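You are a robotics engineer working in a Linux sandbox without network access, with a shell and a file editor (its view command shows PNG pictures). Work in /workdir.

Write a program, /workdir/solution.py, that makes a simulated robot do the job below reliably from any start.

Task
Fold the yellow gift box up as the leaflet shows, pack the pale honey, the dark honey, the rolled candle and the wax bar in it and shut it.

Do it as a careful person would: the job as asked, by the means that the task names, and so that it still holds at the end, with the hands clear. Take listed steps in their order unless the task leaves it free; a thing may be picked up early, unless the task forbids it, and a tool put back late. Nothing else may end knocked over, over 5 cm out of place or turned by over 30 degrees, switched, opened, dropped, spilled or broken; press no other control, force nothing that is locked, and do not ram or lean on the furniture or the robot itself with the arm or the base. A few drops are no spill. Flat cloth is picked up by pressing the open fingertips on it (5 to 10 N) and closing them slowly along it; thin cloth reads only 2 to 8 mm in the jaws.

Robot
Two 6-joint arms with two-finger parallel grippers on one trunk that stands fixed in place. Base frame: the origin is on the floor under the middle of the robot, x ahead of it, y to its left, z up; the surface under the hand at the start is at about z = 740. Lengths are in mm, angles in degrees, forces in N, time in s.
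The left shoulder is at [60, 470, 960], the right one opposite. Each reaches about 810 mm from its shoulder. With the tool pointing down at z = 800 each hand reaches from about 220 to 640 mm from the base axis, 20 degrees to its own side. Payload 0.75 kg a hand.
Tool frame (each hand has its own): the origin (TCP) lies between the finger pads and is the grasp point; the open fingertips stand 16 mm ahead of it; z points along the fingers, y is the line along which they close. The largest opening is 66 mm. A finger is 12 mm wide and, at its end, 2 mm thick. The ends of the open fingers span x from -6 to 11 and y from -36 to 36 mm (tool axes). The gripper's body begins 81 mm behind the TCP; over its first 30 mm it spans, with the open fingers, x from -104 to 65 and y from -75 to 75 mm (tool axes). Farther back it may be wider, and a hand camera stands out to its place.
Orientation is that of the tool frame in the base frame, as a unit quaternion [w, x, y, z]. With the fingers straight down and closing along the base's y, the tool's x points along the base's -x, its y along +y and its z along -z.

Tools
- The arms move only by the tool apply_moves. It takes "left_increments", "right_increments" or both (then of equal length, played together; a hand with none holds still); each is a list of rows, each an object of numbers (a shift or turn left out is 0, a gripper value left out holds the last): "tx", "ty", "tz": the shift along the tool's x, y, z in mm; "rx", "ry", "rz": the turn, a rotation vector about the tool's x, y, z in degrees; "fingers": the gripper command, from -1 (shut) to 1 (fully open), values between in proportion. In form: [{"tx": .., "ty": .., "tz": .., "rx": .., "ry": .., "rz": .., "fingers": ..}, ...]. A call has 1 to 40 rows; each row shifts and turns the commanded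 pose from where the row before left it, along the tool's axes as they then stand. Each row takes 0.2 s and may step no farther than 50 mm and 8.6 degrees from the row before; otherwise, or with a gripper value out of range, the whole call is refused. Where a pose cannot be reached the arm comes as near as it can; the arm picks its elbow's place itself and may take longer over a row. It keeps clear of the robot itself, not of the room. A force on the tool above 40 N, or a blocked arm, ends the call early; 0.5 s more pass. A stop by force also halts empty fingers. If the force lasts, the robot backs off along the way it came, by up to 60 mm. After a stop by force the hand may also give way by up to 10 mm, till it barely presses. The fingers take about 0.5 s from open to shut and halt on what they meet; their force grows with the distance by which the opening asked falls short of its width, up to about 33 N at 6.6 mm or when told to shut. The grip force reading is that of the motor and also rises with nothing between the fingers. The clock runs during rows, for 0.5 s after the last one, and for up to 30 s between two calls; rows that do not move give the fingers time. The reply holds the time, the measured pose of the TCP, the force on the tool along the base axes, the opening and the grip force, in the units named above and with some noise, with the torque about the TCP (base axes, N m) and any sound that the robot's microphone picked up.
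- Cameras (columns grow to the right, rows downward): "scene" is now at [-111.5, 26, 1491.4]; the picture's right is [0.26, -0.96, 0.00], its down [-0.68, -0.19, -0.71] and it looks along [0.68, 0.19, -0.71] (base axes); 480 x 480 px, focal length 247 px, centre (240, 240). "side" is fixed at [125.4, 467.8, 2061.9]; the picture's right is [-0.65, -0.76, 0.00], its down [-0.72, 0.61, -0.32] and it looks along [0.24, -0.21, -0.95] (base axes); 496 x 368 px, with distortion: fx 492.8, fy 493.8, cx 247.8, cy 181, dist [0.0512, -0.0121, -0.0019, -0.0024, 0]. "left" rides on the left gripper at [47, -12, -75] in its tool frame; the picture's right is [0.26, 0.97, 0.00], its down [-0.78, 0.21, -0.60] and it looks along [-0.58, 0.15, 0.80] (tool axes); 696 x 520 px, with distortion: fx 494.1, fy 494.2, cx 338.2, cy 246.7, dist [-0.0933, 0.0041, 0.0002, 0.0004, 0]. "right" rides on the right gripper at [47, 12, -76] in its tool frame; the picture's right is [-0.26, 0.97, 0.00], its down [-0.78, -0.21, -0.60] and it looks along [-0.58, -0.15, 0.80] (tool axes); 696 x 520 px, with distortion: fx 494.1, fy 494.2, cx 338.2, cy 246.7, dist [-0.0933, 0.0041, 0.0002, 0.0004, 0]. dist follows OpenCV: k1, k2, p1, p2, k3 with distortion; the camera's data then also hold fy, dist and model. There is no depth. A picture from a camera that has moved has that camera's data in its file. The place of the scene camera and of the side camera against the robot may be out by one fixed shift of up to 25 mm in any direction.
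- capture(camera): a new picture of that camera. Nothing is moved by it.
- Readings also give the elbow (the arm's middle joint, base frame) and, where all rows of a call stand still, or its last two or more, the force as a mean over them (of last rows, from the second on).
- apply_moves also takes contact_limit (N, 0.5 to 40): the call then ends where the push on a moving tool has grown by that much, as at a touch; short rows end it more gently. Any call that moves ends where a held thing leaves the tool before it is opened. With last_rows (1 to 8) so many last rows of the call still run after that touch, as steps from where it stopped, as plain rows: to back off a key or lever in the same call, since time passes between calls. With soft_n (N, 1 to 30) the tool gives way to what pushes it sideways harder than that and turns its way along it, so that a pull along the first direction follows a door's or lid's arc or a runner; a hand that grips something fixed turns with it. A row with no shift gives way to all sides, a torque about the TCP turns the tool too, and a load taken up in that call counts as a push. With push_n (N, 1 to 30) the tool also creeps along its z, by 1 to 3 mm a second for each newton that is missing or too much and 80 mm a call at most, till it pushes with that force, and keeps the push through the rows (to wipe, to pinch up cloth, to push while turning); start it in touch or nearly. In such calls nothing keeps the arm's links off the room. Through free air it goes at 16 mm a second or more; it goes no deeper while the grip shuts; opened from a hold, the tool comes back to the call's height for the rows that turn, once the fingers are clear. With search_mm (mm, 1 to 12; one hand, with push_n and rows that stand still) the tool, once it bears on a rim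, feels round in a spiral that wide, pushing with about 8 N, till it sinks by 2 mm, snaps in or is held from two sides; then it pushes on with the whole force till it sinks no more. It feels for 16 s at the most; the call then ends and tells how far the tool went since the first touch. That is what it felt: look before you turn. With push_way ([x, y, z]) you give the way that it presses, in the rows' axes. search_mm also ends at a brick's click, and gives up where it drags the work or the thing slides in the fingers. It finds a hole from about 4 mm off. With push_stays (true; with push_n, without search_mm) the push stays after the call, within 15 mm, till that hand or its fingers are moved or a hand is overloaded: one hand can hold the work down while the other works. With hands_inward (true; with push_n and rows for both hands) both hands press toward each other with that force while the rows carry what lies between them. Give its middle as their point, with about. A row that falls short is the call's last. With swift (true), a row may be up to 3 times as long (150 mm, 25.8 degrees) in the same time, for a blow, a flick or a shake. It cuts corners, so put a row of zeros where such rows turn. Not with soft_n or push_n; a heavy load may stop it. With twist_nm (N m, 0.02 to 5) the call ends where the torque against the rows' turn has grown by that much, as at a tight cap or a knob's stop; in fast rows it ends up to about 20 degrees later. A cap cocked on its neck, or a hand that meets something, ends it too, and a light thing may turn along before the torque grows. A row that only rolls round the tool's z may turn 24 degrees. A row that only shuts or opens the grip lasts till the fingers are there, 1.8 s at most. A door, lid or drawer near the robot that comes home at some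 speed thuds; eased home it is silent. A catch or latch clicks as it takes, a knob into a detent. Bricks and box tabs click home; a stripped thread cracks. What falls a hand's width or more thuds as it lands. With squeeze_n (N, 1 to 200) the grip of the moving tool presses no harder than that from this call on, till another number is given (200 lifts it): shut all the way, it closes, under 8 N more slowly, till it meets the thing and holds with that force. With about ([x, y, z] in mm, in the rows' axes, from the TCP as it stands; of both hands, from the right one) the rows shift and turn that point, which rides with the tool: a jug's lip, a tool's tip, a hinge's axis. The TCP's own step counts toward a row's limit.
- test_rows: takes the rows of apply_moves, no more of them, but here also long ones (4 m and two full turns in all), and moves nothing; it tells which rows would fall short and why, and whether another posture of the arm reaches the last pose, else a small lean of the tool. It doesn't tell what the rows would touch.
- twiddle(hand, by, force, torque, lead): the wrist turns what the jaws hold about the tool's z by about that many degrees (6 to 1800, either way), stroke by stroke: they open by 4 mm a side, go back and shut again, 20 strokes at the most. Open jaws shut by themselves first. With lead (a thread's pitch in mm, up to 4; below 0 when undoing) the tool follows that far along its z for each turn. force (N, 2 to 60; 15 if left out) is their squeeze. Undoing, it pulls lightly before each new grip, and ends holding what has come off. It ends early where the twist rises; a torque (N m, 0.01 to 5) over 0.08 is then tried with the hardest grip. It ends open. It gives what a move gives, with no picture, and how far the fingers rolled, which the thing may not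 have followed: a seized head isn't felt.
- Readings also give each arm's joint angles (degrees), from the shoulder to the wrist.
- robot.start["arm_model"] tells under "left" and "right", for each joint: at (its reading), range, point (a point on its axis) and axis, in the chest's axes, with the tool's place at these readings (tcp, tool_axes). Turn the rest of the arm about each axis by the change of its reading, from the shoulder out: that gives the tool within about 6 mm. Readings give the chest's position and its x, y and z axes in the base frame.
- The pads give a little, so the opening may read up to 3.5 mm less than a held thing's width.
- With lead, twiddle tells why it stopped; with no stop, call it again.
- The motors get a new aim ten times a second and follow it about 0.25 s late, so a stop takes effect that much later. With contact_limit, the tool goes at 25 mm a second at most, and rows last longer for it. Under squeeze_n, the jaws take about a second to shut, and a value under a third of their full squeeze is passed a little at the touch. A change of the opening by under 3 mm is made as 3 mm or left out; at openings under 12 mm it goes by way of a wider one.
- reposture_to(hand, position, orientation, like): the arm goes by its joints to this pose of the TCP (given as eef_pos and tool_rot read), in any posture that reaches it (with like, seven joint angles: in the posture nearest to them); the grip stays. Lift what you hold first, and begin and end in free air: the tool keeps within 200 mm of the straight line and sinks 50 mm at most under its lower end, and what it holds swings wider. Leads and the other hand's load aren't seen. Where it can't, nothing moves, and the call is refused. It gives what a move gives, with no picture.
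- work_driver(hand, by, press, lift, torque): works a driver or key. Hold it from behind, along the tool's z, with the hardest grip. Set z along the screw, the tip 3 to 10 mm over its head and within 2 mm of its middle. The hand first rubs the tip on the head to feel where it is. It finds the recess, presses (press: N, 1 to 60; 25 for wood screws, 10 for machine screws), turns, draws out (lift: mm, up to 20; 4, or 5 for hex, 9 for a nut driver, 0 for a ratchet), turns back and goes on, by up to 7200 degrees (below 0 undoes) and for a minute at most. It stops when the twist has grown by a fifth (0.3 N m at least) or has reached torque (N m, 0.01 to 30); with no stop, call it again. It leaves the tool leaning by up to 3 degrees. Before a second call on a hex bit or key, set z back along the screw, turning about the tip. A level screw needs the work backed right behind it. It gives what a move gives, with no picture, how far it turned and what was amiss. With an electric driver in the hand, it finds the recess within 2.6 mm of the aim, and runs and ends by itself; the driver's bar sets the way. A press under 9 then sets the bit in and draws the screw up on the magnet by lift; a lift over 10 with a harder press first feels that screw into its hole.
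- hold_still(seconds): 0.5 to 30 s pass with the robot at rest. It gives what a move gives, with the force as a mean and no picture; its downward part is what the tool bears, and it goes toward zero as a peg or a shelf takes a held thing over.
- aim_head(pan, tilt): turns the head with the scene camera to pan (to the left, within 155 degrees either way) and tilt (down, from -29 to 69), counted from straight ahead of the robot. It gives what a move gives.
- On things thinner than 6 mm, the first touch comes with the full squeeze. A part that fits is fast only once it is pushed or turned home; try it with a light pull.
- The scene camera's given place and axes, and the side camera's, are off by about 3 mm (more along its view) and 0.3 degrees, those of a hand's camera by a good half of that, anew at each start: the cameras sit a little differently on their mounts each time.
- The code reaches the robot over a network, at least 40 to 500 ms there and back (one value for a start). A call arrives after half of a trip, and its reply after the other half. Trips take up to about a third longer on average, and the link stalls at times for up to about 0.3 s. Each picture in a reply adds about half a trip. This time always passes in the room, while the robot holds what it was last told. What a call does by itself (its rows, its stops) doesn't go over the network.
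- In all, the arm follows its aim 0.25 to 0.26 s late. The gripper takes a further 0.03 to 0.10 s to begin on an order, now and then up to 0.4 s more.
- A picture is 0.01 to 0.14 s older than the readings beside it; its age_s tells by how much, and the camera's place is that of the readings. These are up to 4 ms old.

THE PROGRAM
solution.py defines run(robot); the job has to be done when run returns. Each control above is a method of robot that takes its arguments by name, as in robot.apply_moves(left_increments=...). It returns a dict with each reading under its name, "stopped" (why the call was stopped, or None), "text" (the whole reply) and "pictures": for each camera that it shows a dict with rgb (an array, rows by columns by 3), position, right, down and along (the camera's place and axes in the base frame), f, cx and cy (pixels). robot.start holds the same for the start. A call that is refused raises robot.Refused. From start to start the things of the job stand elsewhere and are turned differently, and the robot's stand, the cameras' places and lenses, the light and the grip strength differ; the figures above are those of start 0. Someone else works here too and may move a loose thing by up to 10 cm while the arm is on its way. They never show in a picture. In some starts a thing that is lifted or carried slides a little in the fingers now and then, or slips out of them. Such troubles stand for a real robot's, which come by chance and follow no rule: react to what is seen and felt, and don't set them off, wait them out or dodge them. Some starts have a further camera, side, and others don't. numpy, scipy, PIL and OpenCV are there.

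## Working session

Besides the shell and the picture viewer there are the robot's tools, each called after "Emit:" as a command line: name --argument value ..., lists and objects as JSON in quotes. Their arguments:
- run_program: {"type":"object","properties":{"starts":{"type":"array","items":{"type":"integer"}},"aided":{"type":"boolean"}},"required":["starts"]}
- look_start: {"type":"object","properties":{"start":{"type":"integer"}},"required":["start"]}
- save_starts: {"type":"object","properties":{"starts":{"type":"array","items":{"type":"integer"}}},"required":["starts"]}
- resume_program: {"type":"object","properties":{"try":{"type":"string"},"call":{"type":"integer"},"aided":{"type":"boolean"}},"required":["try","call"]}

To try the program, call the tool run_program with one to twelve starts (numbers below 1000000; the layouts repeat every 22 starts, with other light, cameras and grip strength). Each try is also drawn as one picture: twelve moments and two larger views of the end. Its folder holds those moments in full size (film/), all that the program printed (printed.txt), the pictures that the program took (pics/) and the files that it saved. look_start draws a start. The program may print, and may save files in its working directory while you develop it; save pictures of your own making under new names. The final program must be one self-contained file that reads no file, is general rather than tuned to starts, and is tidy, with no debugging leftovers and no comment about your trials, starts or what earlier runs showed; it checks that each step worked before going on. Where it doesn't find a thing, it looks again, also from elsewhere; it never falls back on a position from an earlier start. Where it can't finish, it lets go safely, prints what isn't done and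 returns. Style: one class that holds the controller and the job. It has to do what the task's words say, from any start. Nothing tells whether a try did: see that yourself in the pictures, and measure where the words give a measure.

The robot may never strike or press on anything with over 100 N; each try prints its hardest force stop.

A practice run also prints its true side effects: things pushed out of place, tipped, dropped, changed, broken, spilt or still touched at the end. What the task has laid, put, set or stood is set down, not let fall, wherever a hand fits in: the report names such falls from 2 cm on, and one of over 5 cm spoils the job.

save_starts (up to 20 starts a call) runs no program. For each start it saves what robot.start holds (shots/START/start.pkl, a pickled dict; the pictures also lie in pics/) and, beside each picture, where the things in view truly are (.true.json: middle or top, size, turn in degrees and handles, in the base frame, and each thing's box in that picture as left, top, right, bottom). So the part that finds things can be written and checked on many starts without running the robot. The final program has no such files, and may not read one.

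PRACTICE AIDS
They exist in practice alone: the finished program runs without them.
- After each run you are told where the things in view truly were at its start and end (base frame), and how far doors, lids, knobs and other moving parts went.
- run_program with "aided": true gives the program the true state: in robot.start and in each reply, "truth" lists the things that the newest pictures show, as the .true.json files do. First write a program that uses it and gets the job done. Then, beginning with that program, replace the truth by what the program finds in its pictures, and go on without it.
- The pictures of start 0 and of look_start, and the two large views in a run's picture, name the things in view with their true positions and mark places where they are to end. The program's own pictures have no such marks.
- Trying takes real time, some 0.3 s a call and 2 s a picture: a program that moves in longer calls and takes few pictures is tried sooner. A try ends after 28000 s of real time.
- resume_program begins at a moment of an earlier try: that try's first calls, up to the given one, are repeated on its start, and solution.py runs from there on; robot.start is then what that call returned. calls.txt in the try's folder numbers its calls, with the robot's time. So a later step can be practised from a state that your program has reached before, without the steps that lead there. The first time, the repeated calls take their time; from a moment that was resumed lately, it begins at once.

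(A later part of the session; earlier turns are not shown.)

Emit:
run_program --starts '[127,128,129,130,131,132,133,134,135,136]' --aided true

```text
start 127: the program ran to its end; ended at 1394 s after 633 calls; force stops 0; side effects: none; picture: runs/124_start127/film.png
truly, at the start (base frame, mm): yellow gift box middle [380.0, 300.0, 741.0], turned -84.0 degrees; pale honey middle [529.0, 19.0, 767.0], turned -34.0 degrees; yellow gift box inside top [384.0, 300.0, 743.0], turned -84.0 degrees; dark honey middle [596.0, -26.0, 767.0], turned -34.0 degrees; rolled candle middle [474.0, -65.0, 765.0], turned -34.0 degrees; wax bar middle [540.0, -109.0, 758.0], turned 56.0 degrees; yellow gift box back wall middle [468.0, 309.0, 741.0], turned to -0.0 degrees (shut 90.0, open 0.0); yellow gift box right back ear middle [478.0, 195.0, 741.0], turned to 0.0 degrees (shut 90.0, open 0.0); yellow gift box lid middle [553.0, 318.0, 741.0], turned to -0.0 degrees (shut 90.0, open 0.0); yellow gift box left back ear middle [454.0, 423.0, 741.0], turned to 0.0 degrees (shut 90.0, open 0.0); yellow gift box right outer wall middle [393.0, 176.0, 741.0], turned to -0.0 degrees (shut 90.0, open 0.0); yellow gift box front wall middle [293.0, 291.0, 741.0], turned to 0.0 degrees (shut 90.0, open 0.0); yellow gift box left outer wall middle [367.0, 424.0, 741.0], turned to -0.0 degrees (shut 90.0, open 0.0); yellow gift box right lid wing middle [565.0, 214.0, 741.0], turned to 0.0 degrees (shut 90.0, open 0.0); yellow gift box right wall top middle [397.0, 141.0, 741.0], turned to 0.0 degrees (shut 90.0, open 0.0); yellow gift box left lid wing middle [543.0, 423.0, 741.0], turned to 0.0 degrees (shut 90.0, open 0.0)
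truly, at the end (base frame, mm): yellow gift box middle [438.0, 257.0, 741.0], turned -59.0 degrees; pale honey middle [476.0, 223.0, 762.0], turned 32.0 degrees; yellow gift box inside top [441.0, 259.0, 743.0], turned -59.0 degrees; dark honey middle [454.0, 276.0, 762.0], turned 18.0 degrees; rolled candle middle [435.0, 232.0, 760.0], turned 60.0 degrees; wax bar middle [411.0, 296.0, 753.0], turned -148.0 degrees; yellow gift box left wall top middle [392.0, 335.0, 804.0], turned to 93.4 degrees (shut 90.0, open 0.0); yellow gift box lid middle [438.0, 257.0, 803.0], turned to 90.3 degrees (shut 90.0, open 0.0); yellow gift box left lid wing middle [396.0, 328.0, 780.0], turned to 90.8 degrees (shut 90.0, open 0.0); yellow gift box left front ear middle [364.0, 318.0, 772.0], turned to 89.5 degrees (shut 90.0, open 0.0); yellow gift box left outer wall middle [390.0, 338.0, 773.0], turned to 89.6 degrees (shut 90.0, open 0.0); yellow gift box left inner wall middle [394.0, 331.0, 773.0], turned to 85.9 degrees (shut 90.0, open 0.0); yellow gift box left back ear middle [418.0, 350.0, 771.0], turned to 89.5 degrees (shut 90.0, open 0.0); yellow gift box tuck flap middle [391.0, 230.0, 774.0], turned to 89.3 degrees (shut 90.0, open 0.0); yellow gift box front wall middle [389.0, 228.0, 773.0], turned to 89.2 degrees (shut 90.0, open 0.0); yellow gift box right wall top middle [484.0, 180.0, 804.0], turned to 92.8 degrees (shut 90.0, open 0.0)
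truly, parts that move: yellow gift box back wall turns from 90 (shut) to 0 (open) degrees: -0 at the start, -0 to 148.2 on the way, 91.2 at the end; yellow gift box right back ear turns from 90 (shut) to 0 (open) degrees: 0 at the start, -13.3 to 150.8 on the way, 89.5 at the end; yellow gift box lid turns from 90 (shut) to 0 (open) degrees: -0 at the start, -10.8 to 90.3 on the way, 90.3 at the end; yellow gift box left back ear turns from 90 (shut) to 0 (open) degrees: 0 at the start, -27.4 to 137.3 on the way, 89.5 at the end; yellow gift box right outer wall turns from 90 (shut) to 0 (open) degrees: -0 at the start, -0 to 90.4 on the way, 89.6 at the end; yellow gift box front wall turns from 90 (shut) to 0 (open) degrees: 0 at the start, -0.1 to 146.1 on the way, 89.2 at the end; yellow gift box left outer wall turns from 90 (shut) to 0 (open) degrees: -0 at the start, -0 to 90.4 on the way, 89.6 at the end; yellow gift box right lid wing turns from 90 (shut) to 0 (open) degrees: 0 at the start, 0 to 159.7 on the way, 91.1 at the end

start 128: the program ran to its end; ended at 1325 s after 575 calls; force stops 0; side effects: none; picture: runs/124_start128/film.png
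truly, at the start (base frame, mm): yellow gift box middle [402.0, 237.0, 741.0], turned -69.0 degrees; pale honey middle [388.0, -68.0, 767.0], turned -39.0 degrees; yellow gift box inside top [406.0, 238.0, 743.0], turned -69.0 degrees; dark honey middle [450.0, -118.0, 767.0], turned -39.0 degrees; rolled candle middle [325.0, -145.0, 765.0], turned -39.0 degrees; wax bar middle [387.0, -196.0, 758.0], turned 51.0 degrees; yellow gift box front wall middle [321.0, 205.0, 741.0], turned to 0.0 degrees (shut 90.0, open 0.0); honey gift fittings board middle [388.0, -132.0, 744.0], turned -39.0 degrees; yellow gift box right front ear middle [363.0, 98.0, 741.0], turned to -0.0 degrees (shut 90.0, open 0.0); yellow gift box right outer wall middle [448.0, 120.0, 741.0], turned to -0.0 degrees (shut 90.0, open 0.0); yellow gift box back wall middle [485.0, 269.0, 741.0], turned to -0.0 degrees (shut 90.0, open 0.0); yellow gift box left front ear middle [280.0, 313.0, 741.0], turned to -0.0 degrees (shut 90.0, open 0.0); yellow gift box right wall top middle [460.0, 88.0, 741.0], turned to 0.0 degrees (shut 90.0, open 0.0); yellow gift box left outer wall middle [357.0, 353.0, 741.0], turned to -0.0 degrees (shut 90.0, open 0.0); yellow gift box right back ear middle [525.0, 161.0, 741.0], turned to 0.0 degrees (shut 90.0, open 0.0); yellow gift box right inner wall middle [473.0, 56.0, 741.0], turned to 0.0 degrees (shut 90.0, open 0.0)
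truly, at the end (base frame, mm): yellow gift box middle [464.0, 257.0, 741.0], turned -62.0 degrees; pale honey middle [507.0, 220.0, 762.0], turned 22.0 degrees; yellow gift box inside top [468.0, 259.0, 743.0], turned -62.0 degrees; dark honey middle [482.0, 274.0, 762.0], turned 111.0 degrees; rolled candle middle [459.0, 233.0, 760.0], turned 81.0 degrees; wax bar middle [443.0, 299.0, 753.0], turned -150.0 degrees; yellow gift box left wall top middle [423.0, 337.0, 805.0], turned to 80.5 degrees (shut 90.0, open 0.0); yellow gift box lid middle [465.0, 257.0, 804.0], turned to 89.9 degrees (shut 90.0, open 0.0); yellow gift box left lid wing middle [427.0, 329.0, 780.0], turned to 91.3 degrees (shut 90.0, open 0.0); yellow gift box left front ear middle [394.0, 322.0, 772.0], turned to 89.5 degrees (shut 90.0, open 0.0); yellow gift box left inner wall middle [424.0, 333.0, 775.0], turned to 98.8 degrees (shut 90.0, open 0.0); yellow gift box left outer wall middle [421.0, 339.0, 773.0], turned to 89.6 degrees (shut 90.0, open 0.0); yellow gift box tuck flap middle [417.0, 232.0, 775.0], turned to 89.7 degrees (shut 90.0, open 0.0); yellow gift box front wall middle [414.0, 230.0, 773.0], turned to 89.3 degrees (shut 90.0, open 0.0); yellow gift box left back ear middle [450.0, 351.0, 771.0], turned to 89.5 degrees (shut 90.0, open 0.0); yellow gift box right wall top middle [506.0, 177.0, 804.0], turned to 93.4 degrees (shut 90.0, open 0.0)
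truly, parts that move: yellow gift box front wall turns from 90 (shut) to 0 (open) degrees: 0 at the start, -0.1 to 145.4 on the way, 89.3 at the end; yellow gift box right front ear turns from 90 (shut) to 0 (open) degrees: -0 at the start, -8.3 to 150.6 on the way, 89.5 at the end; yellow gift box right outer wall turns from 90 (shut) to 0 (open) degrees: -0 at the start, -0 to 90.4 on the way, 89.6 at the end; yellow gift box back wall turns from 90 (shut) to 0 (open) degrees: -0 at the start, -0 to 146.3 on the way, 91.2 at the end; yellow gift box left front ear turns from 90 (shut) to 0 (open) degrees: -0 at the start, -19.5 to 150.3 on the way, 89.5 at the end; yellow gift box right wall top turns from 90 (shut) to 0 (open) degrees: 0 at the start, -0.3 to 99.4 on the way, 93.4 at the end; yellow gift box left outer wall turns from 90 (shut) to 0 (open) degrees: -0 at the start, -0 to 90.4 on the way, 89.6 at the end; yellow gift box right back ear turns from 90 (shut) to 0 (open) degrees: 0 at the start, -10.3 to 163.7 on the way, 89.5 at the end

start 129: the program ran to its end; ended at 259 s after 139 calls; force stops 5, the hardest at 49 N; side effects: none; picture: runs/124_start129/film.png
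truly, at the start (base frame, mm): yellow gift box middle [265.0, 338.0, 741.0], turned -73.0 degrees; pale honey middle [363.0, -104.0, 767.0], turned 69.0 degrees; yellow gift box inside top [269.0, 339.0, 743.0], turned -73.0 degrees; dark honey middle [392.0, -29.0, 767.0], turned 69.0 degrees; rolled candle middle [457.0, -139.0, 765.0], turned 69.0 degrees; wax bar middle [485.0, -64.0, 758.0], turned 159.0 degrees; honey gift fittings board middle [424.0, -84.0, 744.0], turned 69.0 degrees; yellow gift box right inner wall middle [322.0, 152.0, 741.0], turned to 0.0 degrees (shut 90.0, open 0.0); yellow gift box right outer wall middle [302.0, 218.0, 741.0], turned to -0.0 degrees (shut 90.0, open 0.0); yellow gift box right back ear middle [382.0, 253.0, 741.0], turned to 0.0 degrees (shut 90.0, open 0.0); yellow gift box right wall top middle [312.0, 185.0, 741.0], turned to 0.0 degrees (shut 90.0, open 0.0); yellow gift box back wall middle [350.0, 363.0, 741.0], turned to -0.0 degrees (shut 90.0, open 0.0); yellow gift box right front ear middle [216.0, 202.0, 741.0], turned to -0.0 degrees (shut 90.0, open 0.0); yellow gift box right lid wing middle [463.0, 288.0, 741.0], turned to 0.0 degrees (shut 90.0, open 0.0); yellow gift box front wall middle [181.0, 312.0, 741.0], turned to 0.0 degrees (shut 90.0, open 0.0); yellow gift box lid middle [432.0, 389.0, 741.0], turned to -0.0 degrees (shut 90.0, open 0.0)
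truly, at the end (base frame, mm): yellow gift box middle [414.0, 315.0, 742.0], turned -100.0 degrees; pale honey middle [363.0, -104.0, 767.0], turned 69.0 degrees; yellow gift box inside top [418.0, 314.0, 743.0], turned -100.0 degrees; dark honey middle [392.0, -29.0, 767.0], turned 69.0 degrees; rolled candle middle [457.0, -139.0, 765.0], turned 69.0 degrees; wax bar middle [485.0, -64.0, 758.0], turned 159.0 degrees; yellow gift box left front ear middle [349.0, 444.0, 742.0], turned to 0.9 degrees (shut 90.0, open 0.0); yellow gift box left outer wall middle [436.0, 438.0, 742.0], turned to 0.1 degrees (shut 90.0, open 0.0); yellow gift box left wall top middle [442.0, 473.0, 742.0], turned to 0.6 degrees (shut 90.0, open 0.0); yellow gift box left inner wall middle [448.0, 506.0, 743.0], turned to 1.1 degrees (shut 90.0, open 0.0); yellow gift box front wall middle [328.0, 331.0, 742.0], turned to -0.0 degrees (shut 90.0, open 0.0); yellow gift box left back ear middle [491.0, 418.0, 772.0], turned to 2.7 degrees (shut 90.0, open 0.0); yellow gift box left lid wing middle [496.0, 407.0, 859.0], turned to 0.2 degrees (shut 90.0, open 0.0); yellow gift box back wall middle [472.0, 305.0, 773.0], turned to 86.0 degrees (shut 90.0, open 0.0); yellow gift box lid middle [478.0, 304.0, 859.0], turned to 0.1 degrees (shut 90.0, open 0.0); yellow gift box right front ear middle [309.0, 217.0, 742.0], turned to 0.1 degrees (shut 90.0, open 0.0)
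truly, parts that move: yellow gift box right inner wall turns from 90 (shut) to 0 (open) degrees: 0 at the start, 0 to 0 on the way, 0 at the end; yellow gift box right outer wall turns from 90 (shut) to 0 (open) degrees: -0 at the start, -0 to -0 on the way, -0 at the end; yellow gift box right back ear turns from 90 (shut) to 0 (open) degrees: 0 at the start, 0 to 0 on the way, 0 at the end; yellow gift box right wall top turns from 90 (shut) to 0 (open) degrees: 0 at the start, 0 to 0 on the way, 0 at the end; yellow gift box back wall turns from 90 (shut) to 0 (open) degrees: -0 at the start, -0 to 148.6 on the way, 86 at the end; yellow gift box right front ear turns from 90 (shut) to 0 (open) degrees: -0 at the start, -0 to 0.1 on the way, 0.1 at the end; yellow gift box right lid wing turns from 90 (shut) to 0 (open) degrees: 0 at the start, 0 to 0.1 on the way, 0.1 at the end; yellow gift box front wall turns from 90 (shut) to 0 (open) degrees: 0 at the start, 0 to 1 on the way, -0 at the end

start 130: the program ran to its end; ended at 1454 s after 638 calls; force stops 0; side effects: none; picture: runs/124_start130/film.png
truly, at the start (base frame, mm): yellow gift box middle [405.0, 355.0, 741.0], turned -104.0 degrees; pale honey middle [451.0, -22.0, 767.0], turned 71.0 degrees; yellow gift box inside top [409.0, 354.0, 743.0], turned -104.0 degrees; dark honey middle [478.0, 53.0, 767.0], turned 71.0 degrees; rolled candle middle [546.0, -56.0, 765.0], turned 71.0 degrees; wax bar middle [572.0, 20.0, 758.0], turned 161.0 degrees; yellow gift box front wall middle [320.0, 376.0, 741.0], turned to 0.0 degrees (shut 90.0, open 0.0); yellow gift box right front ear middle [293.0, 265.0, 741.0], turned to -0.0 degrees (shut 90.0, open 0.0); yellow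 gift box right outer wall middle [374.0, 234.0, 741.0], turned to -0.0 degrees (shut 90.0, open 0.0); yellow gift box right wall top middle [366.0, 200.0, 741.0], turned to 0.0 degrees (shut 90.0, open 0.0); yellow gift box left front ear middle [349.0, 488.0, 741.0], turned to -0.0 degrees (shut 90.0, open 0.0); yellow gift box back wall middle [490.0, 333.0, 741.0], turned to -0.0 degrees (shut 90.0, open 0.0); yellow gift box right inner wall middle [357.0, 167.0, 741.0], turned to 0.0 degrees (shut 90.0, open 0.0); yellow gift box right back ear middle [461.0, 222.0, 741.0], turned to 0.0 degrees (shut 90.0, open 0.0); yellow gift box left outer wall middle [435.0, 476.0, 741.0], turned to -0.0 degrees (shut 90.0, open 0.0); yellow gift box left wall top middle [444.0, 510.0, 741.0], turned to 0.0 degrees (shut 90.0, open 0.0)
truly, at the end (base frame, mm): yellow gift box middle [402.0, 257.0, 741.0], turned -40.0 degrees; pale honey middle [452.0, 245.0, 762.0], turned 101.0 degrees; yellow gift box inside top [405.0, 261.0, 743.0], turned -40.0 degrees; dark honey middle [408.0, 280.0, 762.0], turned 134.0 degrees; rolled candle middle [407.0, 236.0, 760.0], turned -86.0 degrees; wax bar middle [366.0, 284.0, 753.0], turned -129.0 degrees; yellow gift box left wall top middle [333.0, 315.0, 805.0], turned to 86.3 degrees (shut 90.0, open 0.0); yellow gift box left lid wing middle [340.0, 311.0, 779.0], turned to 90.8 degrees (shut 90.0, open 0.0); yellow gift box lid middle [402.0, 258.0, 803.0], turned to 90.9 degrees (shut 90.0, open 0.0); yellow gift box left outer wall middle [331.0, 318.0, 773.0], turned to 89.6 degrees (shut 90.0, open 0.0); yellow gift box left inner wall middle [336.0, 313.0, 774.0], turned to 93.0 degrees (shut 90.0, open 0.0); yellow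 gift box left front ear middle [313.0, 291.0, 772.0], turned to 89.5 degrees (shut 90.0, open 0.0); yellow gift box left back ear middle [353.0, 339.0, 771.0], turned to 89.5 degrees (shut 90.0, open 0.0); yellow gift box tuck flap middle [368.0, 216.0, 773.0], turned to 88.7 degrees (shut 90.0, open 0.0); yellow gift box front wall middle [366.0, 214.0, 773.0], turned to 89.2 degrees (shut 90.0, open 0.0); yellow gift box back wall middle [438.0, 300.0, 773.0], turned to 91.2 degrees (shut 90.0, open 0.0)
truly, parts that move: yellow gift box front wall turns from 90 (shut) to 0 (open) degrees: 0 at the start, -0.3 to 148.1 on the way, 89.2 at the end; yellow gift box right front ear turns from 90 (shut) to 0 (open) degrees: -0 at the start, -12.5 to 156.3 on the way, 89.5 at the end; yellow gift box right outer wall turns from 90 (shut) to 0 (open) degrees: -0 at the start, -0 to 90.4 on the way, 89.6 at the end; yellow gift box right wall top turns from 90 (shut) to 0 (open) degrees: 0 at the start, -0.5 to 99.3 on the way, 85 at the end; yellow gift box left front ear turns from 90 (shut) to 0 (open) degrees: -0 at the start, -26 to 154 on the way, 89.5 at the end; yellow gift box back wall turns from 90 (shut) to 0 (open) degrees: -0 at the start, -0 to 148.7 on the way, 91.2 at the end; yellow gift box right inner wall turns from 90 (shut) to 0 (open) degrees: 0 at the start, -0.8 to 108.7 on the way, 94.3 at the end; yellow gift box right back ear turns from 90 (shut) to 0 (open) degrees: 0 at the start, -14 to 170.6 on the way, 89.5 at the end

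start 131: the program ran to its end; ended at 1526 s after 640 calls; force stops 0; side effects: none; picture: runs/124_start131/film.png
truly, at the start (base frame, mm): yellow gift box middle [442.0, 200.0, 741.0], turned -66.0 degrees; pale honey middle [338.0, -250.0, 767.0], turned 97.0 degrees; yellow gift box inside top [445.0, 201.0, 743.0], turned -66.0 degrees; dark honey middle [328.0, -170.0, 767.0], turned 97.0 degrees; rolled candle middle [437.0, -238.0, 765.0], turned 97.0 degrees; wax bar middle [427.0, -159.0, 758.0], turned -173.0 degrees; honey gift fittings board middle [382.0, -204.0, 744.0], turned 97.0 degrees; yellow gift box front wall middle [361.0, 165.0, 741.0], turned to 0.0 degrees (shut 90.0, open 0.0); yellow gift box right front ear middle [408.0, 60.0, 741.0], turned to -0.0 degrees (shut 90.0, open 0.0); yellow gift box right outer wall middle [492.0, 85.0, 741.0], turned to -0.0 degrees (shut 90.0, open 0.0); yellow gift box left front ear middle [316.0, 270.0, 741.0], turned to -0.0 degrees (shut 90.0, open 0.0); yellow gift box right wall top middle [506.0, 54.0, 741.0], turned to 0.0 degrees (shut 90.0, open 0.0); yellow gift box right inner wall middle [520.0, 22.0, 741.0], turned to 0.0 degrees (shut 90.0, open 0.0); yellow gift box left outer wall middle [391.0, 314.0, 741.0], turned to -0.0 degrees (shut 90.0, open 0.0); yellow gift box back wall middle [522.0, 235.0, 741.0], turned to -0.0 degrees (shut 90.0, open 0.0); yellow gift box right back ear middle [567.0, 129.0, 741.0], turned to 0.0 degrees (shut 90.0, open 0.0)
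truly, at the end (base frame, mm): yellow gift box middle [456.0, 265.0, 741.0], turned -63.0 degrees; pale honey middle [498.0, 240.0, 762.0], turned -15.0 degrees; yellow gift box inside top [460.0, 267.0, 743.0], turned -63.0 degrees; dark honey middle [473.0, 280.0, 762.0], turned 40.0 degrees; wax bar middle [435.0, 307.0, 753.0], turned 29.0 degrees; yellow gift box left wall top middle [416.0, 346.0, 804.0], turned to 92.9 degrees (shut 90.0, open 0.0); yellow gift box lid middle [456.0, 266.0, 804.0], turned to 89.8 degrees (shut 90.0, open 0.0); yellow gift box left lid wing middle [420.0, 338.0, 780.0], turned to 91.7 degrees (shut 90.0, open 0.0); yellow gift box left front ear middle [387.0, 332.0, 772.0], turned to 89.5 degrees (shut 90.0, open 0.0); yellow gift box left outer wall middle [414.0, 349.0, 773.0], turned to 89.6 degrees (shut 90.0, open 0.0); yellow gift box left inner wall middle [417.0, 343.0, 773.0], turned to 86.5 degrees (shut 90.0, open 0.0); yellow gift box tuck flap middle [408.0, 241.0, 775.0], turned to 89.9 degrees (shut 90.0, open 0.0); yellow gift box front wall middle [405.0, 240.0, 773.0], turned to 89.2 degrees (shut 90.0, open 0.0); yellow gift box left back ear middle [443.0, 360.0, 771.0], turned to 89.5 degrees (shut 90.0, open 0.0); yellow gift box right wall top middle [496.0, 185.0, 804.0], turned to 92.9 degrees (shut 90.0, open 0.0); yellow gift box back wall middle [506.0, 290.0, 773.0], turned to 91.1 degrees (shut 90.0, open 0.0)
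truly, parts that move: yellow gift box front wall turns from 90 (shut) to 0 (open) degrees: 0 at the start, 0 to 146.6 on the way, 89.2 at the end; yellow gift box right front ear turns from 90 (shut) to 0 (open) degrees: -0 at the start, -10.2 to 150.5 on the way, 89.5 at the end; yellow gift box right outer wall turns from 90 (shut) to 0 (open) degrees: -0 at the start, -0 to 90.4 on the way, 89.6 at the end; yellow gift box left front ear turns from 90 (shut) to 0 (open) degrees: -0 at the start, -22.4 to 145.6 on the way, 89.5 at the end; yellow gift box right wall top turns from 90 (shut) to 0 (open) degrees: 0 at the start, -0.1 to 99.3 on the way, 92.9 at the end; yellow gift box right inner wall turns from 90 (shut) to 0 (open) degrees: 0 at the start, -0.2 to 107.2 on the way, 86.4 at the end; yellow gift box left outer wall turns from 90 (shut) to 0 (open) degrees: -0 at the start, -0 to 90.4 on the way, 89.6 at the end; yellow gift box back wall turns from 90 (shut) to 0 (open) degrees: -0 at the start, -0 to 148 on the way, 91.1 at the end

start 132: the program ran to its end; ended at 1322 s after 624 calls; force stops 0; side effects: none; picture: runs/124_start132/film.png
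truly, at the start (base frame, mm): yellow gift box middle [401.0, 294.0, 741.0], turned -104.0 degrees; pale honey middle [479.0, -148.0, 767.0], turned 146.0 degrees; yellow gift box inside top [405.0, 293.0, 743.0], turned -104.0 degrees; dark honey middle [413.0, -103.0, 767.0], turned 146.0 degrees; rolled candle middle [536.0, -65.0, 765.0], turned 146.0 degrees; wax bar middle [469.0, -20.0, 758.0], turned -124.0 degrees; yellow gift box right outer wall middle [370.0, 173.0, 741.0], turned to -0.0 degrees (shut 90.0, open 0.0); yellow gift box right front ear middle [288.0, 204.0, 741.0], turned to -0.0 degrees (shut 90.0, open 0.0); yellow gift box right wall top middle [361.0, 139.0, 741.0], turned to 0.0 degrees (shut 90.0, open 0.0); yellow gift box front wall middle [316.0, 316.0, 741.0], turned to 0.0 degrees (shut 90.0, open 0.0); yellow gift box right back ear middle [456.0, 161.0, 741.0], turned to 0.0 degrees (shut 90.0, open 0.0); yellow gift box right inner wall middle [353.0, 106.0, 741.0], turned to 0.0 degrees (shut 90.0, open 0.0); yellow gift box back wall middle [486.0, 272.0, 741.0], turned to -0.0 degrees (shut 90.0, open 0.0); yellow gift box right lid wing middle [544.0, 149.0, 741.0], turned to 0.0 degrees (shut 90.0, open 0.0); yellow gift box left front ear middle [345.0, 427.0, 741.0], turned to -0.0 degrees (shut 90.0, open 0.0); yellow gift box left outer wall middle [432.0, 415.0, 741.0], turned to -0.0 degrees (shut 90.0, open 0.0)
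truly, at the end (base frame, mm): yellow gift box middle [459.0, 259.0, 741.0], turned -64.0 degrees; pale honey middle [501.0, 227.0, 762.0], turned 36.0 degrees; yellow gift box inside top [462.0, 261.0, 743.0], turned -64.0 degrees; dark honey middle [477.0, 279.0, 762.0], turned -157.0 degrees; rolled candle middle [455.0, 234.0, 760.0], turned -31.0 degrees; wax bar middle [441.0, 300.0, 753.0], turned 23.0 degrees; yellow gift box left wall top middle [419.0, 340.0, 805.0], turned to 86.0 degrees (shut 90.0, open 0.0); yellow gift box lid middle [459.0, 259.0, 804.0], turned to 89.1 degrees (shut 90.0, open 0.0); yellow gift box left lid wing middle [423.0, 333.0, 781.0], turned to 91.1 degrees (shut 90.0, open 0.0); yellow gift box left front ear middle [391.0, 326.0, 772.0], turned to 89.5 degrees (shut 90.0, open 0.0); yellow gift box left inner wall middle [421.0, 337.0, 774.0], turned to 93.3 degrees (shut 90.0, open 0.0); yellow gift box left outer wall middle [418.0, 343.0, 773.0], turned to 89.6 degrees (shut 90.0, open 0.0); yellow gift box tuck flap middle [410.0, 236.0, 776.0], turned to 90.5 degrees (shut 90.0, open 0.0); yellow gift box front wall middle [408.0, 234.0, 773.0], turned to 89.3 degrees (shut 90.0, open 0.0); yellow gift box left back ear middle [447.0, 354.0, 771.0], turned to 89.5 degrees (shut 90.0, open 0.0); yellow gift box right wall top middle [498.0, 178.0, 804.0], turned to 93.1 degrees (shut 90.0, open 0.0)
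truly, parts that move: yellow gift box right outer wall turns from 90 (shut) to 0 (open) degrees: -0 at the start, -0 to 90.4 on the way, 89.6 at the end; yellow gift box right front ear turns from 90 (shut) to 0 (open) degrees: -0 at the start, -12 to 153.1 on the way, 89.5 at the end; yellow gift box right wall top turns from 90 (shut) to 0 (open) degrees: 0 at the start, -0.1 to 99.6 on the way, 93.1 at the end; yellow gift box front wall turns from 90 (shut) to 0 (open) degrees: 0 at the start, -0.1 to 147.8 on the way, 89.3 at the end; yellow gift box right back ear turns from 90 (shut) to 0 (open) degrees: 0 at the start, -8.6 to 135.5 on the way, 89.5 at the end; yellow gift box right inner wall turns from 90 (shut) to 0 (open) degrees: 0 at the start, -0.2 to 107.6 on the way, 86.3 at the end; yellow gift box back wall turns from 90 (shut) to 0 (open) degrees: -0 at the start, -0 to 147.3 on the way, 91.2 at the end; yellow gift box right lid wing turns from 90 (shut) to 0 (open) degrees: 0 at the start, 0 to 160.1 on the way, 91.2 at the end

start 133: the program ran to its end; ended at 1621 s after 670 calls; force stops 0; side effects: none; picture: runs/124_start133/film.png
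truly, at the start (base frame, mm): yellow gift box middle [454.0, 288.0, 741.0], turned -70.0 degrees; pale honey middle [541.0, -100.0, 767.0], turned 132.0 degrees; yellow gift box inside top [457.0, 289.0, 743.0], turned -70.0 degrees; dark honey middle [487.0, -41.0, 767.0], turned 132.0 degrees; rolled candle middle [615.0, -33.0, 765.0], turned 132.0 degrees; wax bar middle [561.0, 27.0, 758.0], turned -138.0 degrees; yellow gift box front wall middle [371.0, 258.0, 741.0], turned to 0.0 degrees (shut 90.0, open 0.0); yellow gift box right front ear middle [411.0, 150.0, 741.0], turned to -0.0 degrees (shut 90.0, open 0.0); honey gift fittings board middle [551.0, -37.0, 744.0], turned 132.0 degrees; yellow gift box right outer wall middle [496.0, 170.0, 741.0], turned to -0.0 degrees (shut 90.0, open 0.0); yellow gift box left front ear middle [333.0, 366.0, 741.0], turned to -0.0 degrees (shut 90.0, open 0.0); yellow gift box right inner wall middle [519.0, 105.0, 741.0], turned to 0.0 degrees (shut 90.0, open 0.0); yellow gift box right wall top middle [508.0, 137.0, 741.0], turned to 0.0 degrees (shut 90.0, open 0.0); yellow gift box left outer wall middle [411.0, 405.0, 741.0], turned to -0.0 degrees (shut 90.0, open 0.0); yellow gift box back wall middle [536.0, 318.0, 741.0], turned to -0.0 degrees (shut 90.0, open 0.0); yellow gift box right back ear middle [574.0, 209.0, 741.0], turned to 0.0 degrees (shut 90.0, open 0.0)
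truly, at the end (base frame, mm): yellow gift box middle [460.0, 262.0, 741.0], turned -62.0 degrees; pale honey middle [501.0, 235.0, 762.0], turned 44.0 degrees; yellow gift box inside top [464.0, 264.0, 743.0], turned -62.0 degrees; dark honey middle [478.0, 285.0, 762.0], turned 176.0 degrees; rolled candle middle [455.0, 242.0, 760.0], turned -114.0 degrees; wax bar middle [438.0, 302.0, 753.0], turned 30.0 degrees; yellow gift box left wall top middle [418.0, 342.0, 805.0], turned to 80.6 degrees (shut 90.0, open 0.0); yellow gift box lid middle [460.0, 263.0, 803.0], turned to 90.6 degrees (shut 90.0, open 0.0); yellow gift box left front ear middle [390.0, 328.0, 772.0], turned to 89.5 degrees (shut 90.0, open 0.0); yellow gift box left lid wing middle [423.0, 335.0, 780.0], turned to 91.1 degrees (shut 90.0, open 0.0); yellow gift box left inner wall middle [420.0, 339.0, 775.0], turned to 98.7 degrees (shut 90.0, open 0.0); yellow gift box left outer wall middle [417.0, 345.0, 773.0], turned to 89.6 degrees (shut 90.0, open 0.0); yellow gift box tuck flap middle [412.0, 237.0, 773.0], turned to 89.0 degrees (shut 90.0, open 0.0); yellow gift box front wall middle [410.0, 236.0, 773.0], turned to 89.2 degrees (shut 90.0, open 0.0); yellow gift box left back ear middle [446.0, 357.0, 771.0], turned to 89.5 degrees (shut 90.0, open 0.0); yellow gift box right wall top middle [502.0, 182.0, 804.0], turned to 92.8 degrees (shut 90.0, open 0.0)
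truly, parts that move: yellow gift box front wall turns from 90 (shut) to 0 (open) degrees: 0 at the start, -0.1 to 146.8 on the way, 89.2 at the end; yellow gift box right front ear turns from 90 (shut) to 0 (open) degrees: -0 at the start, -10.6 to 154 on the way, 89.5 at the end; yellow gift box right outer wall turns from 90 (shut) to 0 (open) degrees: -0 at the start, -0 to 90.4 on the way, 89.6 at the end; yellow gift box left front ear turns from 90 (shut) to 0 (open) degrees: -0 at the start, -22.7 to 142.3 on the way, 89.5 at the end; yellow gift box right inner wall turns from 90 (shut) to 0 (open) degrees: 0 at the start, -0.2 to 106.9 on the way, 86.5 at the end; yellow gift box right wall top turns from 90 (shut) to 0 (open) degrees: 0 at the start, 0 to 99.7 on the way, 92.8 at the end; yellow gift box left outer wall turns from 90 (shut) to 0 (open) degrees: -0 at the start, -0 to 90.5 on the way, 89.6 at the end; yellow gift box back wall turns from 90 (shut) to 0 (open) degrees: -0 at the start, -0 to 147.2 on the way, 91.2 at the end

start 134: the program ran to its end; ended at 1528 s after 716 calls; force stops 0; side effects: none; picture: runs/124_start134/film.png
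truly, at the start (base frame, mm): yellow gift box middle [405.0, 415.0, 741.0], turned -115.0 degrees; pale honey middle [422.0, -77.0, 767.0], turned 123.0 degrees; yellow gift box inside top [409.0, 413.0, 743.0], turned -115.0 degrees; dark honey middle [379.0, -9.0, 767.0], turned 123.0 degrees; rolled candle middle [506.0, -23.0, 765.0], turned 123.0 degrees; wax bar middle [463.0, 44.0, 758.0], turned -147.0 degrees; yellow gift box right outer wall middle [352.0, 302.0, 741.0], turned to -0.0 degrees (shut 90.0, open 0.0); yellow gift box right back ear middle [435.0, 274.0, 741.0], turned to 0.0 degrees (shut 90.0, open 0.0); yellow gift box back wall middle [485.0, 378.0, 741.0], turned to -0.0 degrees (shut 90.0, open 0.0); yellow gift box right wall top middle [338.0, 270.0, 741.0], turned to 0.0 degrees (shut 90.0, open 0.0); honey gift fittings board middle [443.0, -16.0, 744.0], turned 123.0 degrees; yellow gift box right front ear middle [278.0, 347.0, 741.0], turned to -0.0 degrees (shut 90.0, open 0.0); yellow gift box right inner wall middle [323.0, 239.0, 741.0], turned to 0.0 degrees (shut 90.0, open 0.0); yellow gift box front wall middle [326.0, 452.0, 741.0], turned to 0.0 degrees (shut 90.0, open 0.0); yellow gift box right lid wing middle [519.0, 246.0, 741.0], turned to 0.0 degrees (shut 90.0, open 0.0); yellow gift box lid middle [563.0, 341.0, 741.0], turned to -0.0 degrees (shut 90.0, open 0.0)
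truly, at the end (base frame, mm): yellow gift box middle [450.0, 263.0, 741.0], turned -64.0 degrees; pale honey middle [495.0, 237.0, 762.0], turned -10.0 degrees; yellow gift box inside top [453.0, 265.0, 743.0], turned -64.0 degrees; dark honey middle [466.0, 282.0, 762.0], turned -138.0 degrees; rolled candle middle [447.0, 244.0, 760.0], turned -127.0 degrees; wax bar middle [427.0, 304.0, 753.0], turned 26.0 degrees; yellow gift box left wall top middle [410.0, 344.0, 804.0], turned to 93.2 degrees (shut 90.0, open 0.0); yellow gift box lid middle [450.0, 263.0, 802.0], turned to 91.3 degrees (shut 90.0, open 0.0); yellow gift box left front ear middle [382.0, 330.0, 772.0], turned to 89.5 degrees (shut 90.0, open 0.0); yellow gift box left lid wing middle [415.0, 337.0, 779.0], turned to 90.4 degrees (shut 90.0, open 0.0); yellow gift box left outer wall middle [409.0, 347.0, 773.0], turned to 89.6 degrees (shut 90.0, open 0.0); yellow gift box left inner wall middle [412.0, 340.0, 773.0], turned to 86.1 degrees (shut 90.0, open 0.0); yellow gift box front wall middle [398.0, 238.0, 773.0], turned to 89.2 degrees (shut 90.0, open 0.0); yellow gift box tuck flap middle [401.0, 239.0, 772.0], turned to 88.3 degrees (shut 90.0, open 0.0); yellow gift box left back ear middle [438.0, 357.0, 771.0], turned to 89.5 degrees (shut 90.0, open 0.0); yellow gift box right wall top middle [489.0, 182.0, 804.0], turned to 92.9 degrees (shut 90.0, open 0.0)
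truly, parts that move: yellow gift box right outer wall turns from 90 (shut) to 0 (open) degrees: -0 at the start, -0 to 90.4 on the way, 89.6 at the end; yellow gift box right back ear turns from 90 (shut) to 0 (open) degrees: 0 at the start, -13.3 to 163.6 on the way, 89.5 at the end; yellow gift box back wall turns from 90 (shut) to 0 (open) degrees: -0 at the start, -0 to 148.3 on the way, 91.2 at the end; yellow gift box right wall top turns from 90 (shut) to 0 (open) degrees: 0 at the start, -0.1 to 99.5 on the way, 92.9 at the end; yellow gift box right front ear turns from 90 (shut) to 0 (open) degrees: -0 at the start, -11.3 to 149.6 on the way, 89.5 at the end; yellow gift box right inner wall turns from 90 (shut) to 0 (open) degrees: 0 at the start, 0 to 101.9 on the way, 86.4 at the end; yellow gift box front wall turns from 90 (shut) to 0 (open) degrees: 0 at the start, -0.1 to 147.3 on the way, 89.2 at the end; yellow gift box right lid wing turns from 90 (shut) to 0 (open) degrees: 0 at the start, 0 to 159.2 on the way, 90.7 at the end

start 135: the program ran to its end; ended at 1349 s after 637 calls; force stops 0; side effects: none; picture: runs/124_start135/film.png
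truly, at the start (base frame, mm): yellow gift box middle [286.0, 341.0, 741.0], turned -94.0 degrees; pale honey middle [434.0, -50.0, 767.0], turned -141.0 degrees; yellow gift box inside top [290.0, 341.0, 743.0], turned -94.0 degrees; dark honey middle [372.0, -100.0, 767.0], turned -141.0 degrees; rolled candle middle [372.0, 28.0, 765.0], turned -141.0 degrees; wax bar middle [309.0, -22.0, 758.0], turned -51.0 degrees; honey gift fittings board middle [372.0, -36.0, 744.0], turned -141.0 degrees; yellow gift box right inner wall middle [274.0, 147.0, 741.0], turned to 0.0 degrees (shut 90.0, open 0.0); yellow gift box right wall top middle [276.0, 181.0, 741.0], turned to 0.0 degrees (shut 90.0, open 0.0); yellow gift box left back ear middle [380.0, 450.0, 741.0], turned to 0.0 degrees (shut 90.0, open 0.0); yellow gift box back wall middle [374.0, 335.0, 741.0], turned to -0.0 degrees (shut 90.0, open 0.0); yellow gift box left outer wall middle [294.0, 466.0, 741.0], turned to -0.0 degrees (shut 90.0, open 0.0); yellow gift box right outer wall middle [278.0, 216.0, 741.0], turned to -0.0 degrees (shut 90.0, open 0.0); yellow gift box left wall top middle [296.0, 500.0, 741.0], turned to 0.0 degrees (shut 90.0, open 0.0); yellow gift box left lid wing middle [467.0, 435.0, 741.0], turned to 0.0 degrees (shut 90.0, open 0.0); yellow gift box lid middle [460.0, 330.0, 741.0], turned to -0.0 degrees (shut 90.0, open 0.0)
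truly, at the end (base frame, mm): yellow gift box middle [450.0, 267.0, 741.0], turned -60.0 degrees; pale honey middle [493.0, 241.0, 762.0], turned 36.0 degrees; yellow gift box inside top [453.0, 269.0, 743.0], turned -60.0 degrees; dark honey middle [466.0, 285.0, 762.0], turned -56.0 degrees; rolled candle middle [445.0, 243.0, 760.0], turned -14.0 degrees; wax bar middle [425.0, 304.0, 753.0], turned 33.0 degrees; yellow gift box left wall top middle [404.0, 345.0, 805.0], turned to 87.8 degrees (shut 90.0, open 0.0); yellow gift box lid middle [450.0, 267.0, 804.0], turned to 89.8 degrees (shut 90.0, open 0.0); yellow gift box left lid wing middle [409.0, 337.0, 780.0], turned to 91.2 degrees (shut 90.0, open 0.0); yellow gift box left front ear middle [377.0, 328.0, 772.0], turned to 89.5 degrees (shut 90.0, open 0.0); yellow gift box left inner wall middle [406.0, 341.0, 774.0], turned to 91.5 degrees (shut 90.0, open 0.0); yellow gift box left outer wall middle [403.0, 347.0, 773.0], turned to 89.6 degrees (shut 90.0, open 0.0); yellow gift box tuck flap middle [404.0, 239.0, 775.0], turned to 89.8 degrees (shut 90.0, open 0.0); yellow gift box left back ear middle [431.0, 360.0, 771.0], turned to 89.5 degrees (shut 90.0, open 0.0); yellow gift box front wall middle [401.0, 238.0, 773.0], turned to 89.2 degrees (shut 90.0, open 0.0); yellow gift box right wall top middle [496.0, 189.0, 804.0], turned to 92.8 degrees (shut 90.0, open 0.0)
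truly, parts that move: yellow gift box right inner wall turns from 90 (shut) to 0 (open) degrees: 0 at the start, -0.4 to 106.4 on the way, 86.5 at the end; yellow gift box right wall top turns from 90 (shut) to 0 (open) degrees: 0 at the start, -0.1 to 99.7 on the way, 92.8 at the end; yellow gift box left back ear turns from 90 (shut) to 0 (open) degrees: 0 at the start, -27.8 to 136.3 on the way, 89.5 at the end; yellow gift box back wall turns from 90 (shut) to 0 (open) degrees: -0 at the start, -0 to 148.2 on the way, 91.2 at the end; yellow gift box left outer wall turns from 90 (shut) to 0 (open) degrees: -0 at the start, -0 to 90.4 on the way, 89.6 at the end; yellow gift box right outer wall turns from 90 (shut) to 0 (open) degrees: -0 at the start, -0 to 90.4 on the way, 89.6 at the end; yellow gift box left wall top turns from 90 (shut) to 0 (open) degrees: 0 at the start, 0 to 96.9 on the way, 87.8 at the end; yellow gift box left lid wing turns from 90 (shut) to 0 (open) degrees: 0 at the start, 0 to 160.3 on the way, 91.2 at the end

start 136: the program ran to its end; ended at 1465 s after 629 calls; force stops 0; side effects: none; picture: runs/124_start136/film.png
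truly, at the start (base frame, mm): yellow gift box middle [367.0, 288.0, 741.0], turned -77.0 degrees; pale honey middle [381.0, -34.0, 767.0], turned -16.0 degrees; yellow gift box inside top [371.0, 289.0, 743.0], turned -77.0 degrees; dark honey middle [457.0, -57.0, 767.0], turned -16.0 degrees; rolled candle middle [352.0, -130.0, 765.0], turned -16.0 degrees; wax bar middle [429.0, -153.0, 758.0], turned 74.0 degrees; yellow gift box back wall middle [453.0, 308.0, 741.0], turned to -0.0 degrees (shut 90.0, open 0.0); yellow gift box right outer wall middle [395.0, 166.0, 741.0], turned to -0.0 degrees (shut 90.0, open 0.0); yellow gift box right back ear middle [477.0, 196.0, 741.0], turned to 0.0 degrees (shut 90.0, open 0.0); yellow gift box front wall middle [281.0, 268.0, 741.0], turned to 0.0 degrees (shut 90.0, open 0.0); yellow gift box right wall top middle [403.0, 132.0, 741.0], turned to 0.0 degrees (shut 90.0, open 0.0); yellow gift box right front ear middle [309.0, 156.0, 741.0], turned to -0.0 degrees (shut 90.0, open 0.0); yellow gift box right inner wall middle [411.0, 99.0, 741.0], turned to 0.0 degrees (shut 90.0, open 0.0); yellow gift box left outer wall middle [338.0, 410.0, 741.0], turned to -0.0 degrees (shut 90.0, open 0.0); honey gift fittings board middle [405.0, -93.0, 744.0], turned -16.0 degrees; yellow gift box lid middle [537.0, 328.0, 741.0], turned to -0.0 degrees (shut 90.0, open 0.0)
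truly, at the end (base frame, mm): yellow gift box middle [449.0, 271.0, 741.0], turned -58.0 degrees; pale honey middle [496.0, 249.0, 762.0], turned 56.0 degrees; dark honey middle [466.0, 293.0, 762.0], turned 140.0 degrees; rolled candle middle [452.0, 252.0, 760.0], turned 78.0 degrees; wax bar middle [424.0, 309.0, 753.0], turned -146.0 degrees; yellow gift box left wall top middle [401.0, 347.0, 805.0], turned to 82.9 degrees (shut 90.0, open 0.0); yellow gift box lid middle [449.0, 271.0, 802.0], turned to 91.3 degrees (shut 90.0, open 0.0); yellow gift box left front ear middle [374.0, 330.0, 772.0], turned to 89.5 degrees (shut 90.0, open 0.0); yellow gift box left lid wing middle [406.0, 340.0, 779.0], turned to 91.7 degrees (shut 90.0, open 0.0); yellow gift box left inner wall middle [403.0, 344.0, 774.0], turned to 96.4 degrees (shut 90.0, open 0.0); yellow gift box left outer wall middle [399.0, 350.0, 773.0], turned to 89.6 degrees (shut 90.0, open 0.0); yellow gift box left back ear middle [427.0, 364.0, 771.0], turned to 89.5 degrees (shut 90.0, open 0.0); yellow gift box front wall middle [401.0, 241.0, 773.0], turned to 89.3 degrees (shut 90.0, open 0.0); yellow gift box tuck flap middle [403.0, 242.0, 772.0], turned to 88.3 degrees (shut 90.0, open 0.0); yellow gift box right wall top middle [497.0, 195.0, 804.0], turned to 93.7 degrees (shut 90.0, open 0.0); yellow gift box back wall middle [496.0, 301.0, 773.0], turned to 91.1 degrees (shut 90.0, open 0.0)
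truly, parts that move: yellow gift box back wall turns from 90 (shut) to 0 (open) degrees: -0 at the start, -0 to 148.5 on the way, 91.1 at the end; yellow gift box right outer wall turns from 90 (shut) to 0 (open) degrees: -0 at the start, -0 to 90.4 on the way, 89.6 at the end; yellow gift box right back ear turns from 90 (shut) to 0 (open) degrees: 0 at the start, -13.7 to 139.3 on the way, 89.5 at the end; yellow gift box front wall turns from 90 (shut) to 0 (open) degrees: 0 at the start, 0 to 147.7 on the way, 89.3 at the end; yellow gift box right wall top turns from 90 (shut) to 0 (open) degrees: 0 at the start, 0 to 99.8 on the way, 93.7 at the end; yellow gift box right front ear turns from 90 (shut) to 0 (open) degrees: -0 at the start, -12.1 to 153.2 on the way, 89.5 at the end; yellow gift box right inner wall turns from 90 (shut) to 0 (open) degrees: 0 at the start, -0.1 to 98.9 on the way, 85.6 at the end; yellow gift box left outer wall turns from 90 (shut) to 0 (open) degrees: -0 at the start, -0 to 90.4 on the way, 89.6 at the end
```

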